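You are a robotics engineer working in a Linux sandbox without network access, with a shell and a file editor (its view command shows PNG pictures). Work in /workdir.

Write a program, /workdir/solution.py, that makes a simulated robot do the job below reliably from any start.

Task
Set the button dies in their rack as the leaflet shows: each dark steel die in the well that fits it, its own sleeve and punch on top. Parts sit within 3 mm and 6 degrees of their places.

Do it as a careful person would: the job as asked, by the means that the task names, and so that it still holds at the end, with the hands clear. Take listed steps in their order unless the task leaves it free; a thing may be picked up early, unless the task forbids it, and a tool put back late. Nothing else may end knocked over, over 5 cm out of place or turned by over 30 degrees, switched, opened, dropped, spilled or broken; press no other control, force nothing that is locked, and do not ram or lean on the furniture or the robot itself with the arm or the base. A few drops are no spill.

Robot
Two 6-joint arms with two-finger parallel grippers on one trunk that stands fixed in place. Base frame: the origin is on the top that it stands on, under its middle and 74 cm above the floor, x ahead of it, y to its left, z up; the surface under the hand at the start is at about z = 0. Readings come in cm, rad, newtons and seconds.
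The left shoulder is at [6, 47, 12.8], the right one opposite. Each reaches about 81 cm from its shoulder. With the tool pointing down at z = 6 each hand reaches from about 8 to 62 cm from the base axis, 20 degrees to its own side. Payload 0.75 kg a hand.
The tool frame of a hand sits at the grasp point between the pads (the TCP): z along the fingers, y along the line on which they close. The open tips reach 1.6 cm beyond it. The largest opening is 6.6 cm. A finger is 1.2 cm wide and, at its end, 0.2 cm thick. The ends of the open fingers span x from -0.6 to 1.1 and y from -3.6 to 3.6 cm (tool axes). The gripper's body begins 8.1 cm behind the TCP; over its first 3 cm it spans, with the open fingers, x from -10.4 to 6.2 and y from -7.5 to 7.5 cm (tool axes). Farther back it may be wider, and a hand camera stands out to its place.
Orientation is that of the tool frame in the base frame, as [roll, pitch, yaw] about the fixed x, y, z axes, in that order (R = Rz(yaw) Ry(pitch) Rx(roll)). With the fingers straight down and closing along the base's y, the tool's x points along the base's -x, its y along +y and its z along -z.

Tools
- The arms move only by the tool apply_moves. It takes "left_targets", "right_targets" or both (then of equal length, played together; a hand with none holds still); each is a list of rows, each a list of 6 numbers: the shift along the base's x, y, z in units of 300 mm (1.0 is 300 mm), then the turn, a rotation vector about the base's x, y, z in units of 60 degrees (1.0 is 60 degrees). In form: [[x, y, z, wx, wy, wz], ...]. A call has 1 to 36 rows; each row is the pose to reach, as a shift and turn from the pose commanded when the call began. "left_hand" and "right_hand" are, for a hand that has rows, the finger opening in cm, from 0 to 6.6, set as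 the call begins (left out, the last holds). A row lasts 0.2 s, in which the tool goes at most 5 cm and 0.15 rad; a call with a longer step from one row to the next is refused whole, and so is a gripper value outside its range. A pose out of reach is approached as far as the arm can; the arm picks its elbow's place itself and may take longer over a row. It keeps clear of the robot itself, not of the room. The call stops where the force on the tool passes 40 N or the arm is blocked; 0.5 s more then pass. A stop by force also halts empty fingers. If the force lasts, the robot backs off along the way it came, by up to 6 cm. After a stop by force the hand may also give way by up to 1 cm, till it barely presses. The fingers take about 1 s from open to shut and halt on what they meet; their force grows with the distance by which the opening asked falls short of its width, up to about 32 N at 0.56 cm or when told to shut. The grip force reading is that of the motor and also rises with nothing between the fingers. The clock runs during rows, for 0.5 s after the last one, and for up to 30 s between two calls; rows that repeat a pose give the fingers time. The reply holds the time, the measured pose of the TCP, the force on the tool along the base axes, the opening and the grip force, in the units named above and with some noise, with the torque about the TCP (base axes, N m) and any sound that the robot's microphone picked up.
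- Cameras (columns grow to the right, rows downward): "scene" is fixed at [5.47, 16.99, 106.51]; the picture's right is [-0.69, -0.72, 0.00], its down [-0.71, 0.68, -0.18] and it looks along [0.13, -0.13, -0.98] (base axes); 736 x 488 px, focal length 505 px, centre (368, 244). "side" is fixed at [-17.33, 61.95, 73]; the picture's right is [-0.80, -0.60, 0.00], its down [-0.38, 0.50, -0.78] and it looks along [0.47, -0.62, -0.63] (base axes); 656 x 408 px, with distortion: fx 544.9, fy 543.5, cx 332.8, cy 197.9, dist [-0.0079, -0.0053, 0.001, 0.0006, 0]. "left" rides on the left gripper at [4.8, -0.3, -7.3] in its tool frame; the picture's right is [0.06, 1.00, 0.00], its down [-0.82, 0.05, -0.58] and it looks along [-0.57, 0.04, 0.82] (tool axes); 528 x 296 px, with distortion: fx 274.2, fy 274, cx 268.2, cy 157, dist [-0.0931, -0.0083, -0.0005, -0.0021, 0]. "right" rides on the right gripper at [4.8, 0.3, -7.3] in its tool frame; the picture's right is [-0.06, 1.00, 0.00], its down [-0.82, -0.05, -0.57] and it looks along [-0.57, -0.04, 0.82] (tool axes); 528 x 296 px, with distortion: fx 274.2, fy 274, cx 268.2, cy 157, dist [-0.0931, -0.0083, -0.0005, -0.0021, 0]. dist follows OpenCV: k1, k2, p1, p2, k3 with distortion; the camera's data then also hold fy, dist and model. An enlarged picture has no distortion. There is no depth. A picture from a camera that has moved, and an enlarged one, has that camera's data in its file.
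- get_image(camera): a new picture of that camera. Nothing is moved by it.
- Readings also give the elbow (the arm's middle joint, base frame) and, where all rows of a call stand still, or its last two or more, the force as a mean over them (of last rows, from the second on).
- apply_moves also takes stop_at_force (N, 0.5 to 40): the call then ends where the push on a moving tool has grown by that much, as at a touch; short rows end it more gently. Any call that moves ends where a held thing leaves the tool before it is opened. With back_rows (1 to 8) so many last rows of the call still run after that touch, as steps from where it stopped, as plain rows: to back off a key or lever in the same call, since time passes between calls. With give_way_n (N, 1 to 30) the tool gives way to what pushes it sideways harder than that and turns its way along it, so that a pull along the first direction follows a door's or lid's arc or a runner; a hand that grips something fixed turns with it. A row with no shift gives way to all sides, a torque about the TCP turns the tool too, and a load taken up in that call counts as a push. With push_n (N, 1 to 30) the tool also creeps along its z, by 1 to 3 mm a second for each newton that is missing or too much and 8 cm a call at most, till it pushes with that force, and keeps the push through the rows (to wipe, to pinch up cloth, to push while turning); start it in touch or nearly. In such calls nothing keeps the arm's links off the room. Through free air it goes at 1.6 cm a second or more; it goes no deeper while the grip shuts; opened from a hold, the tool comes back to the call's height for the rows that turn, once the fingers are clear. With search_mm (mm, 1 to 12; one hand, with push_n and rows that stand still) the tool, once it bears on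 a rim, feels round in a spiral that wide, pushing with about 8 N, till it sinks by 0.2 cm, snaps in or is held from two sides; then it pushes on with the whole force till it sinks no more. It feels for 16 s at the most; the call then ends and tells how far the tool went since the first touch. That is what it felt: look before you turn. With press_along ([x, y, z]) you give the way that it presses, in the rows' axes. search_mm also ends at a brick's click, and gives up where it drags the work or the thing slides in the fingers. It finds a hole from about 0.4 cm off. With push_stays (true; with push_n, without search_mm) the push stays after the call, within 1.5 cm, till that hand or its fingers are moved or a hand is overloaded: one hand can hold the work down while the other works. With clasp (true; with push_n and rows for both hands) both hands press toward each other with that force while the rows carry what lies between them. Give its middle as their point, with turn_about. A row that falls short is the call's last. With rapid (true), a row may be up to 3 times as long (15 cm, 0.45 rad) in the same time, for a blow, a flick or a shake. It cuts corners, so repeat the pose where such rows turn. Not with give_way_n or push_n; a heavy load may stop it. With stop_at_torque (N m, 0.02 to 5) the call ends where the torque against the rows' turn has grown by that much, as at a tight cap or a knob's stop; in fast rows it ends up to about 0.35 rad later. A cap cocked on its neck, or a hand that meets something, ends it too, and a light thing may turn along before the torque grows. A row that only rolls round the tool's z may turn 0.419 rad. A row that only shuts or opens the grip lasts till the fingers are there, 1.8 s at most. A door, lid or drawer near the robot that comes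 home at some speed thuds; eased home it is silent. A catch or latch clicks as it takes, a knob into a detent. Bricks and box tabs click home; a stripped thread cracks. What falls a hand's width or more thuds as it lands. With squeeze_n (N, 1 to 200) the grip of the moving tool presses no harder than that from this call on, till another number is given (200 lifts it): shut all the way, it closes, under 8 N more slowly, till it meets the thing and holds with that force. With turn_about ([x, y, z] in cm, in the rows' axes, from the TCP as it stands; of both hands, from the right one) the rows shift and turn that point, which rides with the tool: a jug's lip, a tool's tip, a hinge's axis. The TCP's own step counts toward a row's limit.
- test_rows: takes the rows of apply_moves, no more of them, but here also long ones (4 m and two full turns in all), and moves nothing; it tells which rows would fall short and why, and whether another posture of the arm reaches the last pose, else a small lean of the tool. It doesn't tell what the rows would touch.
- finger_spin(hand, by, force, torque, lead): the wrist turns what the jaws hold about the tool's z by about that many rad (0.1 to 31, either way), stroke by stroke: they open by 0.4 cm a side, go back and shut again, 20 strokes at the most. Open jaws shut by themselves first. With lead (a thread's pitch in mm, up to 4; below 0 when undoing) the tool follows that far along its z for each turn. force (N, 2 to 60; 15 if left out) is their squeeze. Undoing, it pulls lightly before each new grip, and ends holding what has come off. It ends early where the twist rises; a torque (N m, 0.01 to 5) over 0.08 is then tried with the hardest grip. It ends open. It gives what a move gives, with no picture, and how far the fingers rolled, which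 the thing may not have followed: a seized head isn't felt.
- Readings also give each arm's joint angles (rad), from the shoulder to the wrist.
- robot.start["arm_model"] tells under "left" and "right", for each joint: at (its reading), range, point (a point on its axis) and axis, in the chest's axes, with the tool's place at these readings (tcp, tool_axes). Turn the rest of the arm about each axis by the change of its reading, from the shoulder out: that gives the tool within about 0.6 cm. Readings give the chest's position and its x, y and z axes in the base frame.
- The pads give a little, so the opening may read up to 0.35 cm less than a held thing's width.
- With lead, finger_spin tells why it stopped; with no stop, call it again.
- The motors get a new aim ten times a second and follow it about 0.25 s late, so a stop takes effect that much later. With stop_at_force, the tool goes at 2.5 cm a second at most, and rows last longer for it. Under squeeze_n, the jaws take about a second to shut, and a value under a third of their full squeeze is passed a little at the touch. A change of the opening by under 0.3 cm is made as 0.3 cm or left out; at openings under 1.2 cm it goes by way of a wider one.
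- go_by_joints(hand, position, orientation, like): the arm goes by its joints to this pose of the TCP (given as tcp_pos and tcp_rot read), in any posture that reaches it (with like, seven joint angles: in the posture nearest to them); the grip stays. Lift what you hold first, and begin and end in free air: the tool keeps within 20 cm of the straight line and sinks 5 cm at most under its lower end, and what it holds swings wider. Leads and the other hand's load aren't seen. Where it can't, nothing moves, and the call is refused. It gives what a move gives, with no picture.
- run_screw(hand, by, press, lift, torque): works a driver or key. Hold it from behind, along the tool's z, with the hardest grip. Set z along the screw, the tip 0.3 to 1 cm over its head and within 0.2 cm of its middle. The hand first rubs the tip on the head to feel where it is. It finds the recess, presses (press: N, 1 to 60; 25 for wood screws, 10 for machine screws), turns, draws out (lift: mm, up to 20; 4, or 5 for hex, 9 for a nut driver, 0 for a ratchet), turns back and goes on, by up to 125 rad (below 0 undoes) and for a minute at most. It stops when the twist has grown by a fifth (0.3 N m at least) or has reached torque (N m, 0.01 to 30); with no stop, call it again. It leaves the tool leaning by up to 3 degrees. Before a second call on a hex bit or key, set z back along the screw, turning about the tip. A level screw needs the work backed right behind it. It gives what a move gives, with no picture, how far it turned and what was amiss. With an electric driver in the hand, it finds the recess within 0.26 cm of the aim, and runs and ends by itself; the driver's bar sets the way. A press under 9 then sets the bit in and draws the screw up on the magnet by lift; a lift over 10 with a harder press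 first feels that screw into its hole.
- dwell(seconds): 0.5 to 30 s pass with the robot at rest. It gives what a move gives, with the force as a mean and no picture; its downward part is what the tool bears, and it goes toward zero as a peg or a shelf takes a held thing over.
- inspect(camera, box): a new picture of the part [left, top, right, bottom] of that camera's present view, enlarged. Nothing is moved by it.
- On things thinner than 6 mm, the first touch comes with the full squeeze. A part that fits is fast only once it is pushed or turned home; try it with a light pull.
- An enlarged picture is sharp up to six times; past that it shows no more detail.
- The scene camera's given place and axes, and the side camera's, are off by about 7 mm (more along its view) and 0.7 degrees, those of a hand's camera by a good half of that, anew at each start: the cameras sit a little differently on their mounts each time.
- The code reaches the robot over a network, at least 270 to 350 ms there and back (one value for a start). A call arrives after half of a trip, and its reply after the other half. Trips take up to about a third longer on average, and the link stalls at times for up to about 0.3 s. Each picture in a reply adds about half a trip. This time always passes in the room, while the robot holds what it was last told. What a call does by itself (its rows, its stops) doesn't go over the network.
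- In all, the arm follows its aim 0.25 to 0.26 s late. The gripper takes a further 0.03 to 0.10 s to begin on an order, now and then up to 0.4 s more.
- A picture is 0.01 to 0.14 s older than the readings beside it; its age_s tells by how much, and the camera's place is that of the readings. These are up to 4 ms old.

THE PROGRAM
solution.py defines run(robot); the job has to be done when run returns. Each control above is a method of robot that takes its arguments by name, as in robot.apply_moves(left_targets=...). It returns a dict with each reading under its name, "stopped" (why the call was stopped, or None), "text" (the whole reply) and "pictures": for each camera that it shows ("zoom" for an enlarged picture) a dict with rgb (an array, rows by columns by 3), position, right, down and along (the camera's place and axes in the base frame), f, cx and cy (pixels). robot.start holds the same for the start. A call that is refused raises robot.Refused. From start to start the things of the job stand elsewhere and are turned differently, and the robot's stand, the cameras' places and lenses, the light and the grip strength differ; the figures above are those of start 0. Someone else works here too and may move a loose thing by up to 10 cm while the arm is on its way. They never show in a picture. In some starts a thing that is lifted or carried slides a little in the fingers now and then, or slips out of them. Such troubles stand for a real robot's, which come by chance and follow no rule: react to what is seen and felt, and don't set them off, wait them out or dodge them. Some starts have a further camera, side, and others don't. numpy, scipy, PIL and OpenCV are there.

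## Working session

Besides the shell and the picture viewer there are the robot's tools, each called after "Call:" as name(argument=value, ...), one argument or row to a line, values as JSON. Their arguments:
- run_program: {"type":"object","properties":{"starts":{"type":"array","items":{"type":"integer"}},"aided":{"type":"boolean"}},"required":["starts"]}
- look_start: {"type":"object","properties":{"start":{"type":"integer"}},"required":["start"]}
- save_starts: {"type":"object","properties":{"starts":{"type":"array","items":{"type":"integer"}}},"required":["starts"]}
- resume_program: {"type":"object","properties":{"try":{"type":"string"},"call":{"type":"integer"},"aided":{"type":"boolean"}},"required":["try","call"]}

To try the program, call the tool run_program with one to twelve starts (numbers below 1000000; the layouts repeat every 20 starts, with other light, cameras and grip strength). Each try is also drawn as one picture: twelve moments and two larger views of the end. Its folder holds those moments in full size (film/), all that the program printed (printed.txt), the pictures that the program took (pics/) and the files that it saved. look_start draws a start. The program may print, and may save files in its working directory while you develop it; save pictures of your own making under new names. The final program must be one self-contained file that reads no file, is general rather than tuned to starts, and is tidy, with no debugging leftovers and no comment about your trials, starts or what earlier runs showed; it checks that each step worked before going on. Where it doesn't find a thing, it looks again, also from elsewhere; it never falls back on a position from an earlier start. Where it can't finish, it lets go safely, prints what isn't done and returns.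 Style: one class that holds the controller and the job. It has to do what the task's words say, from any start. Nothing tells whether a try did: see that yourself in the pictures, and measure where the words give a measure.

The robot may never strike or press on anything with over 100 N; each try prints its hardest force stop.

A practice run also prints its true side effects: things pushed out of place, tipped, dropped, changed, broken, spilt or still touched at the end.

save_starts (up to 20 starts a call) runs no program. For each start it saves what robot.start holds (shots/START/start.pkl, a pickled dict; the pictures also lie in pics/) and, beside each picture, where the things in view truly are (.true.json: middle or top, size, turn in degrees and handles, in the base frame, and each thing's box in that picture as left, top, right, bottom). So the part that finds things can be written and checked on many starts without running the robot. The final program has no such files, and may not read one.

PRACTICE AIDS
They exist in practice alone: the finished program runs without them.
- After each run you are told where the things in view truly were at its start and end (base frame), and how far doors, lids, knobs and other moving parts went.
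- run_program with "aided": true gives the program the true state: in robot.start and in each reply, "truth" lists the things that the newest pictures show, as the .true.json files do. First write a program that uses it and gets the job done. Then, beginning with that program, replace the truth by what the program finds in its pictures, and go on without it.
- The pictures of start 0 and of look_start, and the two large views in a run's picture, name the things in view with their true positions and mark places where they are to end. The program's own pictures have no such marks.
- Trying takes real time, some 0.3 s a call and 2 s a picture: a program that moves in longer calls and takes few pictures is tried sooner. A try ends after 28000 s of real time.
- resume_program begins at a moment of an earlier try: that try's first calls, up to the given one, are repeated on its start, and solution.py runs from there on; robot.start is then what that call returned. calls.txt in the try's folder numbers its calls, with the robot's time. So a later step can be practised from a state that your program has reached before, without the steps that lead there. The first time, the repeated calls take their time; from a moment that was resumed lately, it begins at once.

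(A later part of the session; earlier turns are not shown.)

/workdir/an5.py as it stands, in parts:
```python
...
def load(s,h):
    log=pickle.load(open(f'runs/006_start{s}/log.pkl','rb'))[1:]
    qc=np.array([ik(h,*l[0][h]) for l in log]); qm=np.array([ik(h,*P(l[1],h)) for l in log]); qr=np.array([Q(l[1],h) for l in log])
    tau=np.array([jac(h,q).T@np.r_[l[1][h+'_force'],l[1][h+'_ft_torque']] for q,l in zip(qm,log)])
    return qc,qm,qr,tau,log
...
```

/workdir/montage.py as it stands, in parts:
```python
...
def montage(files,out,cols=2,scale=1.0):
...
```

```bash
cd /workdir; cut -c1-170 runs/007_start0/printed.txt | head -70
```

```text
right 3.0 [ 29.76 -44.82  25.32] d [ -2.41 -31.04  -1.92] err [-0.24  0.18  0.32] [0.09 0.52 0.09] b [ 4.45 -0.52 -7.05  1.67 13.75  3.49] [4.5, 0.6, 1.8] 6.61 0.1 
left 4.7 [29.75  6.2  13.76] d [-3.06 -6.34 -8.75] err [-0.25  0.2  -0.24] [ 1.41  0.68 -0.44] b [ 2.35  7.16 -5.65 -2.03 17.57 -2.9 ] [0.2, -0.8, 2.6] 6.61 0.1 
grip 6.61 0.1 [29.75  6.23 13.68] [0.4, 0.5, 0.3] None
grip 3.0 0.1 [29.72  6.19 13.35] [1.2, -2.6, 2.2] None
grip 0.81 0.0 [29.72  6.17 13.26] [1.8, -2.4, 1.2] None
grip 6.58 0.0 [29.63  6.22 13.23] [-2.2, 3.9, -0.8] None
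left 14.2 [30.93  6.19 11.93] d [ 1.07 -0.22 -1.23] err [ 0.23  0.19 -0.07] [0.21 0.23 0.32] b [-2.43  8.99 -6.93 -0.44 20.64 -3.96] [0.0, -0.3, 2.4] 6.58 0.0 
left 15.2 [30.63  5.91 11.74] d [-0.23 -0.19  0.07] err [-0.07 -0.09 -0.26] [ 0.09 -0.   -0.32] b [-0.63 13.15 -5.5  -0.44 17.24 -3.96] [4.0, -6.7, 1.1] 6.58 0.0 
left 16.3 [30.7   6.04 11.98] d [0.07 0.09 0.26] err [ 0.    0.04 -0.02] [ 0.03 -0.23 -0.03] b [ 0.49 11.6  -4.   -1.69 13.63 -3.11] [1.7, -2.4, -2.1] 6.58 0.1 
left 18.0 [30.74  6.14 11.56] d [ 0.   -0.04 -0.48] err [0.04 0.14 0.06] [-0.21 -0.11 -0.02] b [-1.11  4.73  2.38 -1.58  9.18 -3.11] [0.0, -1.1, 2.0] 6.58 0.1 
left 19.5 [30.5   6.06 10.86] d [-0.04 -0.14 -0.56] err [-0.2   0.06 -0.14] [ 0.49  0.29 -0.04] b [-1.11  6.56  2.38 -1.58 15.97 -1.42] [-0.8, 1.7, 2.1] 6.58 0.1 
left 20.7 [30.76  5.91 10.63] d [ 0.2  -0.06 -0.36] err [ 0.06 -0.09  0.13] [ 0.03  0.17 -0.02] b [-1.84  9.53 -8.99 -1.58 22.41 -2.78] [0.2, -0.6, 2.8] 6.58 0.1 
left 22.2 [30.65  6.1   8.06] d [-0.06  0.09 -2.63] err [-0.05  0.1   0.06] [0.09 0.17 0.09] b [-1.84  7.84 -7.64  0.25 24.78 -2.78] [0.4, -0.7, 1.6] 6.58 0.1 
left 23.3 [30.61  6.03  7.94] d [ 0.05 -0.1  -0.06] err [-0.09  0.03 -0.06] [ 0.09 -0.23 -0.21] b [-1.84  5.55 -5.3  -2.86 21.76 -2.78] [-1.8, 4.2, 0.3] 6.58 0.0 
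left 24.3 [30.61  5.93  7.88] d [ 0.09 -0.03  0.06] err [-0.09 -0.07 -0.12] [ 0.09 -0.11 -0.32] b [ 1.58  6.89 -4.6  -5.51 19.18 -2.78] [-4.0, 4.8, -0.6] 6.58 0.0 
left 26.3 [30.56 -0.07 11.89] d [ 0.09 -5.93  4.12] err [-0.14 -0.07 -0.11] [ 0.09  0.11 -0.09] b [ 3.37  8.48 -4.85 -4.79 19.48 -2.13] [-3.9, 7.8, -1.3] 6.58 0.1 
left 27.3 [30.97  0.05 12.06] d [0.14 0.07 0.11] err [0.27 0.05 0.06] [-0.09  0.29  0.49] b [-1.44 10.68 -4.85 -2.33 19.48 -2.13] [1.0, 0.0, -1.5] 6.58 0.2 
left 28.4 [30.56 -0.16 11.7 ] d [-0.27 -0.05 -0.06] err [-0.14 -0.16 -0.3 ] [ 0.03  0.11 -0.38] b [ 0.78 16.26 -4.77 -1.28 16.51 -4.56] [4.6, -10.0, 0.3] 6.58 0.1 
left 30.3 [30.81 -0.03 11.59] d [ 0.14  0.16 -0.2 ] err [ 0.11 -0.03  0.09] [-0.03 -0.23  0.09] b [ 0.54 17.14 -8.42 -3.57 17.62 -3.59] [3.4, -5.1, -0.2] 6.58 0.2 
left 31.7 [30.73  0.05 10.98] d [-0.11  0.03 -0.59] err [ 0.03  0.05 -0.02] [-0.03 -0.    0.21] b [ 0.54 17.14 -5.66 -3.38 15.79 -3.59] [5.4, -9.7, 1.6] 6.58 0.1 
left 33.0 [30.64  0.06 10.4 ] d [-0.03 -0.05 -0.48] err [-0.06  0.06 -0.1 ] [-0.09  0.17 -0.09] b [ 0.54 13.78  0.85 -3.38 11.62 -5.46] [2.1, -3.1, 1.4] 6.58 0.0 
left 35.1 [30.8   9.96 12.45] d [0.06 9.94 1.6 ] err [ 0.1  -0.04  0.45] [-0.32 -0.11 -0.03] b [-0.87 10.65 -5.16 -1.88 16.74 -7.53] [4.3, -5.8, 1.0] 6.58 0.0 
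left 36.2 [30.54  9.94 12.08] d [-0.1   0.04 -0.45] err [-0.16 -0.06  0.08] [-0.21 -0.12  0.38] b [-0.87  6.01 -2.13 -1.58 14.08 -0.44] [1.0, -0.6, 2.9] 6.58 0.0 
left 37.2 [30.71  9.94 11.98] d [ 0.16  0.06 -0.08] err [ 0.01 -0.06 -0.02] [ 0.21  0.11 -0.21] b [-0.16  9.3  -6.69 -1.58 18.21 -2.4 ] [-3.5, 5.0, -0.6] 6.58 0.2 
left 40.1 [30.66  5.98 12.04] d [-0.01 -3.94  0.02] err [-0.04 -0.02  0.04] [-0.23  0.07 -0.26] b [-0.4   7.65 -4.96  0.43 16.21 -6.25] [-2.8, 6.0, -1.3] 6.58 0.0 
left 41.1 [30.67  5.94 12.04] d [ 0.04  0.02 -0.04] err [-0.03 -0.06  0.04] [0.22 0.35 0.25] b [ -0.54  11.64 -12.36   3.64  24.14  -3.63] [-3.1, 5.3, -0.8] 6.58 0.1 
left 42.2 [30.64  5.99 11.74] d [ 0.03  0.06 -0.04] err [-0.06 -0.01 -0.26] [ 0.06  0.1  -0.55] b [-0.54 13.19 -8.71  4.67 20.21 -9.95] [3.7, -7.1, -0.2] 6.58 0.0 
left 43.8 [30.74  6.05 11.73] d [ 0.06  0.01 -0.24] err [0.04 0.05 0.23] [ 0.1  -0.27  0.42] b [ -0.54  13.19 -10.77   1.16  23.76  -3.55] [2.1, -2.8, 1.0] 6.58 0.1 
left 45.2 [30.69  6.02 11.13] d [-0.04 -0.05 -0.73] err [-0.01  0.02  0.13] [-0.06 -0.19 -0.09] b [-0.54 10.7  -9.8  -1.12 23.49 -3.71] [0.6, -0.1, 1.9] 6.58 0.0 
left 46.7 [30.62  6.07 10.44] d [ 0.01 -0.02 -0.63] err [-0.08  0.07 -0.06] [-0.15 -0.01 -0.03] b [-0.32  6.02 -3.01 -0.33 18.36 -3.71] [0.0, -0.7, 2.4] 6.58 0.0 
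left 49.6 [30.75  5.94 11.86] d [ 0.08 -0.07  1.56] err [ 0.05 -0.06 -0.14] [0.11 0.32 0.02] b [-0.32 13.02 -7.65  0.99 21.32 -5.15] [0.3, -0.9, -2.9] 6.58 0.2 
left 50.6 [30.69  5.88 11.94] d [-0.05  0.06  0.14] err [-0.01 -0.12 -0.06] [-0.17  0.09  0.08] b [-0.32 14.88 -9.23  3.94 19.82 -5.15] [5.8, -7.1, 0.6] 6.58 0.1 
left 51.7 [30.69  6.07 11.98] d [0.01 0.12 0.06] err [-0.01  0.07 -0.02] [0.29 0.09 0.08] b [ -0.32  16.33 -10.91   3.09  19.82  -5.15] [2.8, -5.8, -0.8] 6.58 0.0 
left 53.5 [30.7  10.24  9.32] d [ 0.01  3.93 -2.98] err [0.   0.24 0.32] [-0.    0.09  0.08] b [-2.84  9.87 -8.68  3.09 24.68 -7.  ] [4.2, -5.7, -0.1] 6.58 0.0 
left 54.6 [30.56  9.88  9.07] d [ 0.   -0.24 -0.32] err [-0.14 -0.12  0.07] [ 0.   -0.21 -0.09] b [ 0.98  8.95 -8.97  0.87 24.5  -3.57] [-1.8, 4.4, -0.7] 6.58 0.1 
left 55.7 [30.85 10.    9.05] d [ 0.14  0.12 -0.07] err [0.15 0.   0.05] [-0.17 -0.21 -0.03] b [-0.57  8.21 -8.97 -0.52 24.5  -5.21] [-1.5, 0.2, 0.9] 6.58 0.1 
left 57.7 [30.56 10.13  8.18] d [-0.15  0.   -0.55] err [-0.14  0.13 -0.32] [-0.    0.32 -0.03] b [-1.37  8.09 -0.81  2.95 18.64 -8.55] [-1.3, 3.8, -0.7] 6.58 0.0 
left 58.9 [30.75  9.88  8.24] d [ 0.14 -0.13 -0.18] err [ 0.05 -0.12  0.24] [ 0.   -0.09  0.08] b [-1.37  8.53 -7.49  1.96 26.67 -6.41] [-2.8, 5.5, -0.2] 6.58 0.1 
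left 60.6 [30.55  9.95  7.54] d [-0.05  0.12 -0.74] err [-0.15 -0.05  0.04] [-0.23  0.03 -0.03] b [-1.37  4.9  -4.44  1.96 24.06 -5.86] [0.0, -0.5, 1.9] 6.58 0.1 
left 62.8 [30.62  0.78  8.72] d [ 0.15 -8.95  1.46] err [-0.08 -0.22 -0.28] [ 0.23  0.26 -0.15] b [  0.39  14.03 -13.94   4.14  28.42  -6.14] [-3.0, 6.5, -0.5] 6.58 0.1 
left 63.8 [30.79  1.06  8.6 ] d [0.08 0.22 0.28] err [ 0.09  0.06 -0.4 ] [ 0.17 -0.03  0.14] b [-0.54 16.92 -9.59  2.77 22.83 -6.14] [5.1, -8.6, -0.1] 6.58 0.1 
left 64.9 [30.78  1.01  9.06] d [-0.09 -0.06  0.4 ] err [0.08 0.01 0.06] [ 0.17 -0.03  0.14] b [ -0.54  19.73 -14.46   1.45  27.4   -6.14] [0.7, -0.8, -3.3] 6.58 0.1 
left 67.2 [30.96 11.96 16.05] d [-0.08 10.99  6.94] err [ 0.26 -0.04  0.05] [-0.69  0.09 -0.12] b [ -5.45  19.   -16.09   5.15  22.15 -12.31] [3.8, -6.7, 0.8] 6.58 0.1 
left 68.3 [30.56 11.98 15.94] d [-0.26  0.04 -0.05] err [-0.14 -0.02 -0.06] [ 0.17 -0.2  -0.21] b [ -2.01  19.   -12.39   2.34  20.39 -10.86] [2.8, -3.8, 0.4] 6.58 0.1 
left 69.3 [30.76 12.03 16.21] d [0.14 0.02 0.06] err [0.06 0.03 0.21] [-0.29  0.2   0.31] b [ -4.94  17.26 -16.05   6.29  23.56 -10.86] [-3.5, 5.5, -1.9] 6.58 0.0 
left 72.4 [30.4  14.43 10.36] d [-0.06  1.97 -6.21] err [-0.3   0.43  0.36] [ 0.52 -0.28  0.23] b [-2.95  1.89 -8.1  -8.95 27.9   5.23] [4.5, -3.8, -1.0] 6.58 0.1 
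left 73.4 [30.74 14.07 10.03] d [ 0.3  -0.43 -0.36] err [0.04 0.07 0.03] [ 0.06 -0.28  0.23] b [ -2.33  -0.58  -5.95 -12.82  24.29   9.37] [-3.5, 3.0, -0.4] 6.58 0.0 
left 74.5 [30.67 14.01  9.89] d [-0.04 -0.07 -0.03] err [-0.03  0.01 -0.11] [0.06 0.18 0.04] b [ -2.33   0.98  -5.   -11.51  24.28   9.  ] [-3.4, 2.1, 0.6] 6.58 0.1 
left 77.8 [30.3   5.64 11.57] d [ 0.03 -8.01  2.11] err [-0.4  -0.36 -0.43] [-0.03  1.   -0.73] b [ 0.98  9.95 -9.31 -0.76 25.67  1.51] [-2.0, 5.5, -1.2] 6.58 0.1 
left 78.8 [30.86  5.95 11.82] d [0.4  0.36 0.43] err [ 0.16 -0.05 -0.18] [ 0.05  0.23 -0.09] b [ -1.51  15.37 -15.8    1.34  25.83  -2.46] [3.9, -7.0, 0.2] 6.58 0.1 
left 79.9 [30.6   5.98 11.86] d [-0.16  0.05  0.18] err [-0.1  -0.02 -0.14] [ 0.21  0.24 -0.03] b [ -0.59  17.84 -16.47   3.02  28.61  -2.16] [4.0, -6.8, 0.6] 6.58 0.1 
left 81.6 [30.69  5.96 11.77] d [ 0.1   0.02 -0.36] err [-0.01 -0.04  0.27] [-0.06  0.1  -0.03] b [ -0.59  17.84 -21.95   5.14  34.65  -2.16] [4.2, -6.5, 1.0] 6.58 0.1 
left 83.4 [30.73  6.22 10.84] d [ 0.01  0.04 -0.77] err [ 0.03  0.22 -0.16] [ 0.19 -0.22 -0.15] b [ -0.59  13.58 -13.28   1.59  29.57  -4.52] [0.7, -1.1, 2.8] 6.58 0.1 
left 84.7 [30.62  5.87 10.44] d [-0.03 -0.22 -0.34] err [-0.08 -0.13 -0.06] [ 0.01  0.27 -0.09] b [ -0.59  16.9  -13.28   4.4   32.03  -5.8 ] [-2.0, 4.0, -1.3] 6.58 0.0 
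left 90.0 [30.98  5.88 12.07] d [0.08 0.13 1.56] err [ 0.28 -0.12  0.07] [-0.57 -0.88  0.5 ] b [ -1.78  13.44 -11.84   0.88  21.24  -2.78] [-2.6, 3.8, 0.0] 6.58 0.0 
left 91.0 [30.72  6.02 12.11] d [-0.28  0.12 -0.07] err [0.02 0.02 0.11] [-0.02 -0.12  0.18] b [ -1.78  10.99 -11.59   0.54  21.35   0.29] [-5.5, 6.9, -1.1] 6.58 0.1 
left 92.1 [30.66  5.94 12.05] d [-0.02 -0.02 -0.11] err [-0.04 -0.06  0.05] [-0.12 -0.07 -0.06] b [ -1.78  10.04 -11.59   0.54  20.81   0.37] [-3.7, 5.3, -0.9] 6.58 0.1 
left 96.0 [30.51  6.02 11.81] d [ 0.04  0.06 -0.05] err [-0.19  0.02 -0.19] [ 0.71 -0.01 -0.31] b [  2.36  13.35 -12.42  -4.09  25.76   1.56] [5.1, -7.8, -0.1] 6.58 0.1 
left 97.1 [30.66  6.06 11.83] d [ 0.19 -0.02  0.19] err [-0.04  0.06 -0.17] [ 0.15 -0.01 -0.25] b [ 2.86 13.35 -8.38 -5.18 23.16  1.56] [4.0, -5.9, 0.4] 6.58 0.1 
left 98.2 [30.66  5.99 12.06] d [ 0.04 -0.06  0.17] err [-0.04 -0.01  0.06] [-0.14  0.26  0.15] b [ 2.86 13.35 -9.08 -1.45 24.48  1.77] [0.3, -1.4, -3.3] 6.58 0.0 
left 100.1 [30.8   6.11 11.43] d [ 0.04  0.01 -0.56] err [ 0.1   0.11 -0.07] [-0.22 -0.23  0.03] b [ 2.15  8.49 -1.88 -2.46 16.9   1.25] [1.6, -0.9, 1.7] 6.58 0.1 
left 101.3 [30.65  5.96 11.1 ] d [-0.1  -0.11 -0.43] err [-0.05 -0.04  0.1 ] [-0.06 -0.23  0.03] b [ 3.91  6.72 -1.88 -3.6  16.09  3.85] [0.5, -1.0, 2.0] 6.58 0.2 
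left 102.7 [30.8   6.09 10.52] d [ 0.05  0.04 -0.6 ] err [0.1  0.09 0.02] [ 0.02  0.35 -0.42] b [ 0.52  7.69 -3.95 -0.02 19.63 -5.51] [0.0, -0.1, 2.9] 6.58 0.0 
left 105.8 [30.79  3.9  11.97] d [-0.1  -2.09  1.48] err [ 0.09 -0.1  -0.03] [ 0.29 -0.32 -0.02] b [  2.19  12.2  -10.75  -5.2   23.02  -3.46] [-3.6, 5.8, -1.2] 6.58 0.1 
left 106.9 [30.72  3.9  11.98] d [-0.09  0.1   0.03] err [ 0.02 -0.1  -0.02] [ 0.23  0.09 -0.14] b [  3.09  19.32 -21.99  -5.64  31.39  -4.45] [3.5, -4.4, -0.5] 6.58 0.0 
left 108.1 [30.72  4.02 11.84] d [-0.02  0.1   0.02] err [ 0.02  0.02 -0.16] [0.17 0.38 0.15] b [  1.51  24.42 -24.17  -2.66  34.12  -4.45] [4.6, -7.5, 0.4] 6.58 0.1 
left 112.7 [30.78  6.18 12.05] d [-0.02  1.98  0.16] err [0.08 0.18 0.05] [-0.38 -0.23  0.09] b [ -0.85  17.5  -14.15  -2.66  25.62  -5.71] [3.9, -7.0, 0.3] 6.58 0.0 
left 113.9 [30.59  5.99 12.28] d [-0.08 -0.18 -0.05] err [-0.11 -0.01  0.28] [-0.49 -0.23  0.09] b [ 0.32  7.22 -9.12 -1.86 21.2  -5.71] [-2.2, 5.2, -0.9] 6.58 0.1 
left 115.0 [30.61  5.96 12.06] d [ 0.11  0.01 -0.28] err [-0.09 -0.04  0.06] [-0.09 -0.17  0.21] b [ 1.31  5.18 -7.25 -1.86 19.33  0.98] [-1.6, 3.0, 0.7] 6.58 0.0 
left 117.2 [30.67  6.07 11.31] d [ 0.09  0.04 -0.56] err [-0.03  0.07 -0.19] [ 0.21  0.4  -0.32] b [-0.04  7.59 -6.63  1.06 21.01 -4.85] [0.6, -0.4, 1.9] 6.58 0.0 
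```

```bash
cd /workdir; ls; ls runs; cat exp2.py; cat cam.py; cat kin.py
```

```text
an1.py
an2.py
an3.py
an4.py
an5.py
an6.py
cam.py
exp2.py
exp_base.py
kin.py
montage.py
pics
runs
shots
solution.py
start0
view
vis0.py
002_start6
003_start13
004_start0
005_start7
006_start1
006_start2
006_start5
007_start0
007_start7
import numpy as np, cv2, pickle, time
from scipy.spatial.transform import Rotation as Rot
L1=np.hypot(30,5.955); A1=np.arctan2(5.955,30); L2=30.0; L3=19.97
def Rz(a): c,s=np.cos(a),np.sin(a); return np.array([[c,-s,0],[s,c,0],[0,0,1.]])
def Ry(a): c,s=np.cos(a),np.sin(a); return np.array([[c,0,s],[0,1,0],[-s,0,c]])
def fk(h,q):
    sg=1 if h=='left' else -1
    q0,q1,q3,q4,q5,q6=q
    R=Rz(-sg*q0); p=np.array([6,47*sg,12.8])
    e=p+R@Ry(q1+A1)@[0,0,L1]
    R=R@Ry(q1+q3); w=e+R@[0,0,L2]
    R=R@Rz(-sg*q4)@Ry(q5)@Rz(-sg*q6)
    return w+R@[0,0,L3],R
def ik(h,p,R):
    sg=1 if h=='left' else -1
    w=p-R[:,2]*L3-np.array([6,47*sg,12.8])
    az=np.arctan2(w[1],w[0]); r=np.hypot(w[0],w[1]); d=np.hypot(r,w[2])
    c=(d*d-L1*L1-L2*L2)/(2*L1*L2)
    b=np.arccos(np.clip(c,-1,1))
    up=np.arctan2(r,w[2])-np.arctan2(L2*np.sin(b),L1+L2*np.cos(b))
    q1=up-A1; q3=b+A1
    M=(Rz(az)@Ry(q1+q3)).T@R
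    q5=np.arccos(M[2,2]); a=np.arctan2(M[1,2],M[0,2]); g=np.arctan2(M[2,1],-M[2,0])
    return np.array([-sg*az,q1,q3,-sg*a,q5,-sg*g])
def down(yaw=0.0, tilt=0.0):
    return Rz(yaw)@np.diag([-1.,1,-1])@Ry(tilt)
def rv(R): return Rot.from_matrix(R).as_rotvec()
def ex(w): return Rot.from_rotvec(w).as_matrix()
H=np.array([3.2,13,8,2.5,4.3,4])/1000
np.set_printoptions(precision=2,suppress=True,linewidth=200)
class X:
    def __init__(s,robot):
        s.robot=robot; s.r=robot.start; s.log=[('start',robot.start)]
        s.cmd={h:(s.pose(h)[0],down(0)) for h in('left','right')}; s.b={h:np.zeros(6) for h in s.cmd}; s.truth=None
    def pose(s,h):
        return np.array(s.r[h+'_tcp_pos'],float),Rot.from_euler('xyz',s.r[h+'_tcp_rot']).as_matrix()
    def call(s,tag,name,**k):
        r=getattr(s.robot,name)(**k)
        if 'left_tcp_pos' in r: s.r=r
        if r.get('truth'): s.truth={t['name']:t for t in r['truth']}
        s.log.append((tag,r)); return r
    def go(s,h,p,R,step=3.0,hold=0,show=True,**k):
        p=np.array(p,float); p0,R0=s.pose(h); q0=ik(h,p0,R0); pc,Rc=s.cmd[h]
        lead=np.clip((ik(h,pc,Rc)+s.b[h]-q0)/H,-1,1); w=rv(R@R0.T)
        n=int(max(1,np.ceil(np.linalg.norm(p-p0)/step),np.ceil(np.linalg.norm(w)/0.1)))
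        rows=[]; qp=q0
        for i in range(1,n+1):
            q=ik(h,p0+(p-p0)*i/n,ex(w*i/n)@R0); lead=np.clip(lead+(q-qp)/0.0013,-1,1); qp=q
            c=fk(h,q-s.b[h]+H*lead); rows.append([float(v) for v in np.r_[(c[0]-pc)/30,rv(c[1]@Rc.T)/(np.pi/3)]])
        r=s.call('go','apply_moves',**{h+'_targets':rows+rows[-1:]*hold},**k)
        s.cmd[h]=c; p1,R1=s.pose(h); q1=ik(h,p1,R1)
        if r['stopped']: s.cmd[h]=(p1,R1); s.b[h]*=0
        else:
            e=q1-ik(h,*c); moved=(np.abs(q1-q0)>0.003)&(np.abs(lead)>0.99)&(np.sign(q1-q0)==np.sign(lead))
            s.b[h]=np.where(moved,s.b[h]+0.7*(e+H*lead-s.b[h]),np.clip(s.b[h],e-H,e+H))
        r['aim']=(p,R); r['hand']=h; r['cmd']=c
        if show: print(h,r['time_s'],p1,'d',p-p0,'err',p1-p,np.degrees(rv(R1@R.T)),'b',1000*s.b[h],r[h+'_force'],r[h+'_width'],r[h+'_grip_force'],r['stopped'] or '')
        return r
    def grip(s,h,w,n=2,**k):
        r=s.call('grip','apply_moves',**{h+'_targets':[[0]*6]*n,h+'_hand':w},**k); print('grip',r[h+'_width'],r[h+'_grip_force'],s.pose(h)[0],r[h+'_force'],r['stopped'])
    def pic(s,c,tag='pic'): return s.call(tag,'get_image',camera=c)
    def zoom(s,c,box,tag='zoom'):
        r=s.call(tag,'inspect',camera=c,box=[int(b) for b in box]); r['cam']=c; return r
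    def zoom_at(s,c,pic,P,z,tag='zoom'):
        d=np.array(P)-pic['position']; u=pic['cx']+pic['f']*(d@pic['right'])/(d@pic['along']); v=pic['cy']+pic['f']*(d@pic['down'])/(d@pic['along'])
        H,W=pic['rgb'].shape[:2]; w,h=W/z/2,H/z/2
        u=np.clip(u,w,W-w);v=np.clip(v,h,H-h)
        return s.zoom(c,[u-w,v-h,u+w,v+h],tag)
    def save(s): pickle.dump(s.log,open('log.pkl','wb'))
import numpy as np, cv2
class Cam:
    def __init__(s,p):
        s.pos=np.array(p['position'],float); R=np.array([p['right'],p['down'],p['along']],float)
        u,_,vt=np.linalg.svd(R); s.R=u@vt
        s.f=np.array([p['f'],p.get('fy',p['f'])]); s.c=np.array([p['cx'],p['cy']]); s.dist=np.array(p.get('dist',[0]*5),float); s.rgb=p['rgb']
    def proj(s,P):
        d=(np.asarray(P,float)-s.pos)@s.R.T; x=d[...,0]/d[...,2]; y=d[...,1]/d[...,2]
        k1,k2,p1,p2,k3=s.dist; r2=x*x+y*y; g=1+r2*(k1+r2*(k2+r2*k3))
        return np.stack([x*g+2*p1*x*y+p2*(r2+2*x*x),y*g+p1*(r2+2*y*y)+2*p2*x*y],-1)*s.f+s.c-0.5
    def ortho(s,z,x0,x1,y0,y1,res):
        xs=np.arange(x1,x0,-res); ys=np.arange(y1,y0,-res)
        X,Y=np.meshgrid(xs,ys,indexing='ij'); uv=s.proj(np.stack([X,Y,np.full_like(X,z)],-1)).astype(np.float32)
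        return cv2.remap(s.rgb,uv[...,0],uv[...,1],cv2.INTER_CUBIC)
def save(n,rgb): cv2.imwrite(n,rgb[...,::-1])
import numpy as np
from scipy.spatial.transform import Rotation as Rot
L1=np.hypot(30,5.955); A1=np.arctan2(5.955,30); L2=30.0; L3=19.97
def Rz(a): c,s=np.cos(a),np.sin(a); return np.array([[c,-s,0],[s,c,0],[0,0,1.]])
def Ry(a): c,s=np.cos(a),np.sin(a); return np.array([[c,0,s],[0,1,0],[-s,0,c]])
def fk(h,q):
    sg=1 if h=='left' else -1
    q0,q1,q3,q4,q5,q6=q
    R=Rz(-sg*q0); p=np.array([6,47*sg,12.8])
    e=p+R@Ry(q1+A1)@[0,0,L1]
    R=R@Ry(q1+q3); w=e+R@[0,0,L2]
    R=R@Rz(-sg*q4)@Ry(q5)@Rz(-sg*q6)
    return w+R@[0,0,L3],R
def ik(h,p,R):
    sg=1 if h=='left' else -1
    w=p-R[:,2]*L3-np.array([6,47*sg,12.8])
    az=np.arctan2(w[1],w[0]); r=np.hypot(w[0],w[1]); d=np.hypot(r,w[2])
    c=(d*d-L1*L1-L2*L2)/(2*L1*L2)
    b=np.arccos(np.clip(c,-1,1))
    up=np.arctan2(r,w[2])-np.arctan2(L2*np.sin(b),L1+L2*np.cos(b))
    q1=up-A1; q3=b+A1
    M=(Rz(az)@Ry(q1+q3)).T@R
    q5=np.arccos(M[2,2]); a=np.arctan2(M[1,2],M[0,2]); g=np.arctan2(M[2,1],-M[2,0])
    return np.array([-sg*az,q1,q3,-sg*a,q5,-sg*g])
def Q(r,h): return np.array(r[h+'_joint angles'])[[0,1,3,4,5,6]]
def P(r,h): return np.array(r[h+'_tcp_pos'],float),Rot.from_euler('xyz',r[h+'_tcp_rot']).as_matrix()
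```

```bash
cd /workdir; cat vis0.py; cat montage.py; cat solution.py | tail -60
```

```text
import numpy as np, cv2
from scipy.spatial.transform import Rotation as Rot
from cam import Cam, save
D=np.array([2.6,3.1,3.6,4.1,4.6]); WY=11.42-np.r_[0,np.cumsum([4.65,5.15,5.65,6.15])]
def circle(c,r,n=48):
    a=np.arange(n)*2*np.pi/n
    return np.array(c)+r*np.stack([np.cos(a),np.sin(a),0*a],1),np.stack([-np.sin(a),np.cos(a),0*a],1)
def line(a,b,step=0.3):
    a,b=np.array(a,float),np.array(b,float); n=max(2,int(np.linalg.norm(b-a)/step)); t=(np.arange(n)+.5)/n
    return a+t[:,None]*(b-a),np.tile((b-a)/np.linalg.norm(b-a),(n,1))
def rack_edges():
    E=[circle([0.7,y,0],d/2+0.2) for y,d in zip(WY,D)]
    E+=[line([-2.32,-14,0],[-2.32,14,0]),line([-3.72,-14,0],[-3.72,14,0]),line([4,-14,0],[4,14,0]),line([-2,14.15,0],[3.8,14.15,0]),line([-2,-14.15,0],[3.8,-14.15,0])]
    return np.vstack([e[0] for e in E]),np.vstack([e[1] for e in E])
def fit(c,P,T,R,t,sig,sched=(24,16,10,6,4,3,2,2),mask=None):
    img=cv2.GaussianBlur(np.sqrt(c.rgb.astype(np.float32)+4),(0,0),0.8)
    H,W=img.shape[:2]; x=np.zeros(6); R0,t0=R,t
    for rad in sched:
      for rep in range(2):
        X=P@R.T+t; uv=c.proj(X); tt=c.proj(X+0.01*T@R.T)-uv; n=np.stack([-tt[:,1],tt[:,0]],1); n/=np.linalg.norm(n,axis=1)[:,None]
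        s=np.arange(-rad-1,rad+1.01,0.5); G=(uv[:,None]+s[None,:,None]*n[:,None]).astype(np.float32)
        pr=cv2.remap(img,G[...,0],G[...,1],cv2.INTER_LINEAR,borderMode=cv2.BORDER_REPLICATE)
        g=np.linalg.norm(pr[:,4:]-pr[:,:-4],axis=2); s=s[2:-2]
        pk=(g>=np.roll(g,1,1))&(g>=np.roll(g,-1,1)); pk[:,0]=pk[:,-1]=False
        sc=np.where(pk,np.minimum(g,2)*np.exp(-0.5*(s/(rad*0.6))**2),0); k=sc.argmax(1); i=np.arange(len(k)); k=np.clip(k,1,len(s)-2)
        a,b,cc=g[i,k-1],g[i,k],g[i,k+1]; d=s[k]+0.5*np.clip(0.5*(a-cc)/np.minimum(a-2*b+cc,-1e-6),-1,1)
        ok=(uv[:,0]>2)&(uv[:,0]<W-3)&(uv[:,1]>2)&(uv[:,1]<H-3)&(((X-c.pos)@c.R[2])>2)&(np.abs(((X-c.pos)@c.R[0])/((X-c.pos)@c.R[2]))<1.2)
        if mask is not None: ok&=~mask[np.clip(uv[:,1].astype(int),0,H-1),np.clip(uv[:,0].astype(int),0,W-1)]
        w=ok*(sc.max(1)>0.1)*np.minimum(b,1.)
        J=np.zeros((len(P),6))
        for j in range(3):
            e=np.eye(3)[j]; J[:,j]=((c.proj(X+0.01*e)-uv)*n).sum(1)/0.01; J[:,3+j]=((c.proj(X+0.001*np.cross(e,X-t))-uv)*n).sum(1)/0.001
        dx=np.zeros(6); so=max(0.5,rad/4)
        for it in range(5):
            ww=w/(1+((d-J@dx)/so)**2)**2/so**2/8
            dx=np.linalg.solve(J.T@(J*ww[:,None])+np.diag(1/sig**2),J.T@(ww*d)-x/sig**2)
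        x=x+dx; t=t+dx[:3]; R=Rot.from_rotvec(dx[3:]).as_matrix()@R
    return R,t,uv,w>0,d
def draw(c,uv,ok,k=1.0):
    im=cv2.resize(c.rgb,None,fx=k,fy=k)
    for (u,v),o in zip(uv,ok):
        if o: cv2.circle(im,(int((u+.5)*k),int((v+.5)*k)),1,(0,255,0),-1)
    return im
import sys,cv2,numpy as np
def montage(files,out,cols=2,scale=1.0):
    ims=[cv2.imread(f) if isinstance(f,str) else f for f in files]
    ims=[cv2.resize(i,None,fx=scale,fy=scale,interpolation=cv2.INTER_AREA if scale<1 else cv2.INTER_CUBIC) for i in ims]
    for i,f in zip(ims,files):
        if isinstance(f,str): cv2.putText(i,f.split('/')[-1][:-4],(3,12),0,0.45,(0,255,255),1)
    H=max(i.shape[0] for i in ims);W=max(i.shape[1] for i in ims)
    ims=[cv2.copyMakeBorder(i,0,H-i.shape[0],0,W-i.shape[1],0) for i in ims]
    while len(ims)%cols: ims.append(np.zeros_like(ims[0]))
    cv2.imwrite(out,np.vstack([np.hstack(ims[k:k+cols]) for k in range(0,len(ims),cols)]))
if __name__=='__main__':
    montage(sys.argv[4:],sys.argv[1],int(sys.argv[2]),float(sys.argv[3]))
H=np.array([3.2,13,8,2.5,4.3,4])/1000
np.set_printoptions(precision=2,suppress=True,linewidth=200)
class X:
    def __init__(s,robot):
        s.robot=robot; s.r=robot.start; s.log=[('start',robot.start)]
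        s.cmd={h:(s.pose(h)[0],down(0)) for h in('left','right')}; s.b={h:np.zeros(6) for h in s.cmd}; s.truth=None
    def pose(s,h):
        return np.array(s.r[h+'_tcp_pos'],float),Rot.from_euler('xyz',s.r[h+'_tcp_rot']).as_matrix()
    def call(s,tag,name,**k):
        r=getattr(s.robot,name)(**k)
        if 'left_tcp_pos' in r: s.r=r
        if r.get('truth'): s.truth={t['name']:t for t in r['truth']}
        s.log.append((tag,r)); return r
    def go(s,h,p,R,step=3.0,hold=0,show=True,**k):
        p=np.array(p,float); p0,R0=s.pose(h); q0=ik(h,p0,R0); pc,Rc=s.cmd[h]
        lead=np.clip((ik(h,pc,Rc)+s.b[h]-q0)/H,-1,1); w=rv(R@R0.T)
        n=int(max(1,np.ceil(np.linalg.norm(p-p0)/step),np.ceil(np.linalg.norm(w)/0.1)))
        rows=[]; qp=q0
        for i in range(1,n+1):
            q=ik(h,p0+(p-p0)*i/n,ex(w*i/n)@R0); lead=np.clip(lead+(q-qp)/0.0013,-1,1); qp=q
            c=fk(h,q-s.b[h]+H*lead); rows.append([float(v) for v in np.r_[(c[0]-pc)/30,rv(c[1]@Rc.T)/(np.pi/3)]])
        r=s.call('go','apply_moves',**{h+'_targets':rows+rows[-1:]*hold},**k)
        s.cmd[h]=c; p1,R1=s.pose(h); q1=ik(h,p1,R1)
        if r['stopped']: s.cmd[h]=(p1,R1); s.b[h]*=0
        else:
            e=q1-ik(h,*c); moved=(np.abs(q1-q0)>0.003)&(np.abs(lead)>0.99)&(np.sign(q1-q0)==np.sign(lead))
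            s.b[h]=np.where(moved,s.b[h]+0.7*(e+H*lead-s.b[h]),np.clip(s.b[h],e-H,e+H))
        r['aim']=(p,R); r['hand']=h; r['cmd']=c
        if show: print(h,r['time_s'],p1,'d',p-p0,'err',p1-p,np.degrees(rv(R1@R.T)),'b',1000*s.b[h],r[h+'_force'],r[h+'_width'],r[h+'_grip_force'],r['stopped'] or '')
        return r
    def grip(s,h,w,n=2,**k):
        r=s.call('grip','apply_moves',**{h+'_targets':[[0]*6]*n,h+'_hand':w},**k); print('grip',r[h+'_width'],r[h+'_grip_force'],s.pose(h)[0],r[h+'_force'],r['stopped'])
    def pic(s,c,tag='pic'): return s.call(tag,'get_image',camera=c)
    def zoom(s,c,box,tag='zoom'):
        r=s.call(tag,'inspect',camera=c,box=[int(b) for b in box]); r['cam']=c; return r
    def zoom_at(s,c,pic,P,z,tag='zoom'):
        d=np.array(P)-pic['position']; u=pic['cx']+pic['f']*(d@pic['right'])/(d@pic['along']); v=pic['cy']+pic['f']*(d@pic['down'])/(d@pic['along'])
        H,W=pic['rgb'].shape[:2]; w,h=W/z/2,H/z/2
        u=np.clip(u,w,W-w);v=np.clip(v,h,H-h)
        return s.zoom(c,[u-w,v-h,u+w,v+h],tag)
    def save(s): pickle.dump(s.log,open('log.pkl','wb'))
def run(robot):
    x=X(robot); rng=np.random.default_rng(0)
    T={t['name']:np.array(t['centre']) for t in robot.start['truth']}; C=T['die rack']
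    for h,o,sg in(('left','right',1),('right','left',-1)):
        x.go(o,[30,-45*sg,25],down(0))
        x.go(h,[C[0],C[1]+sg*8,14],down(0))
        for w in (6.6,3,0.8):
            x.grip(h,w); x.zoom(h,[130,40,400,190],'finger')
        x.zoom(h,[0,0,528,296],'fingerwide')
        x.grip(h,6.6)
        for i,(dy,z,yaw,tilt) in enumerate([(8,12,0,0),(8,8,0,0),(2,12,0,0),(12,12,0,0),(8,12,-.8,0),(8,12,-1.57,0),(12,9,-1.57,0),(3,9,-1.57,0),(14,16,-1.57,0.3),(16,10,-1.57,-0.5),(8,12,-2.3,0),(8,12,-.4,0.4),(8,12,.8,0),(6,12,1.57,0),(8,12,0,0)]):
            p=np.array([C[0]+0.7,C[1]+sg*dy,z]); R=down(sg*yaw,tilt)
            x.go(h,p,R); x.go(h,p,R); x.go(h,p,R)
            x.zoom(h,[40,0,488,250],'rack')
            if tilt==0 and i%2==0:
                for k in range(3):
                    p=p-[0,0,0.5]; x.go(h,p,R,step=0.25)
                x.zoom(h,[40,0,488,250],'rack')
    x.save()
```

View /workdir/start0/pics/000_scene.png

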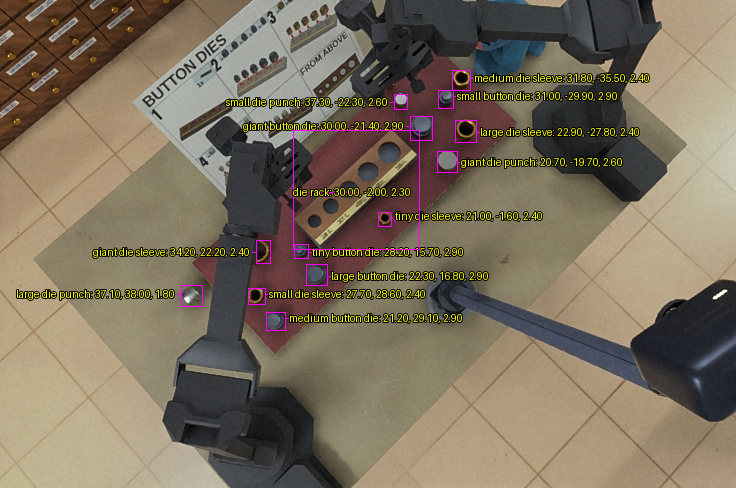

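```bash
cd /workdir; cat > an7.py <<'E'
import pickle,sys,numpy as np
from montage import montage
for st in (0,7):
    L=pickle.load(open(f'runs/007_start{st}/log.pkl','rb'))
    ims=[r['pictures']['zoom']['rgb'][...,::-1].copy() for t,r in L if t.startswith('finger')]
    montage(ims,f'view/fing{st}.png',4,0.9)
    ims=[r['pictures']['zoom']['rgb'][...,::-1].copy() for t,r in L if t=='rack']
    print(len(ims), ims[0].shape)
    montage(ims[:12],f'view/rack{st}.png',3,1)
    for t,r in L:
        if t.startswith('finger'): p=r['pictures']['zoom']; print(t,{k:v for k,v in p.items() if k!='rgb'},p['rgb'].shape)
E
python3 an7.py | head -12
```

```text
44 (296, 528, 3)
finger {'position': array([24.99,  5.81, 20.98]), 'right': array([-0.0542,  0.9982,  0.0251]), 'down': array([0.8242, 0.0305, 0.5656]), 'along': array([ 0.5638,  0.0513, -0.8243]), 'f': 512.0, 'cx': 269.4, 'cy': 230.7, 'age_s': 0.044} (296, 528, 3)
finger {'position': array([24.96,  5.83, 20.66]), 'right': array([-0.0544,  0.9983,  0.0228]), 'down': array([0.8245, 0.0319, 0.565 ]), 'along': array([ 0.5633,  0.0496, -0.8248]), 'f': 512.0, 'cx': 269.4, 'cy': 230.7, 'age_s': 0.044} (296, 528, 3)
finger {'position': array([24.93,  5.8 , 20.56]), 'right': array([-0.0544,  0.9983,  0.0214]), 'down': array([0.8251, 0.0329, 0.5641]), 'along': array([ 0.5624,  0.0484, -0.8255]), 'f': 512.0, 'cx': 269.4, 'cy': 230.7, 'age_s': 0.039} (296, 528, 3)
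fingerwide {'position': array([24.93,  5.8 , 20.55]), 'right': array([-0.0544,  0.9983,  0.0215]), 'down': array([0.8251, 0.0328, 0.564 ]), 'along': array([ 0.5623,  0.0485, -0.8256]), 'f': 207.8, 'cx': 265.9, 'cy': 160.2, 'age_s': 0.033} (296, 528, 3)
finger {'position': array([25.39, -9.95, 20.98]), 'right': array([ 0.0521,  0.9986, -0.0121]), 'down': array([ 0.8185, -0.0358,  0.5732]), 'along': array([ 0.572 , -0.0397, -0.8193]), 'f': 512.0, 'cx': 269.4, 'cy': 230.7, 'age_s': 0.035} (296, 528, 3)
finger {'position': array([25.43, -9.92, 20.96]), 'right': array([ 0.0585,  0.9982, -0.0116]), 'down': array([ 0.8178, -0.0413,  0.574 ]), 'along': array([ 0.5725, -0.0431, -0.8187]), 'f': 512.0, 'cx': 269.4, 'cy': 230.7, 'age_s': 0.037} (296, 528, 3)
finger {'position': array([25.44, -9.91, 20.96]), 'right': array([ 0.0588,  0.9982, -0.0119]), 'down': array([ 0.8173, -0.0413,  0.5748]), 'along': array([ 0.5733, -0.0435, -0.8182]), 'f': 512.0, 'cx': 269.4, 'cy': 230.7, 'age_s': 0.039} (296, 528, 3)
fingerwide {'position': array([25.44, -9.91, 20.96]), 'right': array([ 0.0588,  0.9982, -0.0119]), 'down': array([ 0.8173, -0.0413,  0.5748]), 'along': array([ 0.5733, -0.0435, -0.8182]), 'f': 207.8, 'cx': 265.9, 'cy': 160.2, 'age_s': 0.018} (296, 528, 3)
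44 (296, 528, 3)
finger {'position': array([20.32,  5.62, 20.97]), 'right': array([-0.0556,  0.9984,  0.0117]), 'down': array([0.8211, 0.0391, 0.5695]), 'along': array([ 0.5682,  0.0412, -0.8219]), 'f': 512.0, 'cx': 269.4, 'cy': 230.7, 'age_s': 0.055} (296, 528, 3)
finger {'position': array([20.34,  5.57, 20.93]), 'right': array([-0.0555,  0.9984,  0.0082]), 'down': array([0.8201, 0.0408, 0.5707]), 'along': array([ 0.5694,  0.0385, -0.8211]), 'f': 512.0, 'cx': 269.4, 'cy': 230.7, 'age_s': 0.038} (296, 528, 3)
```

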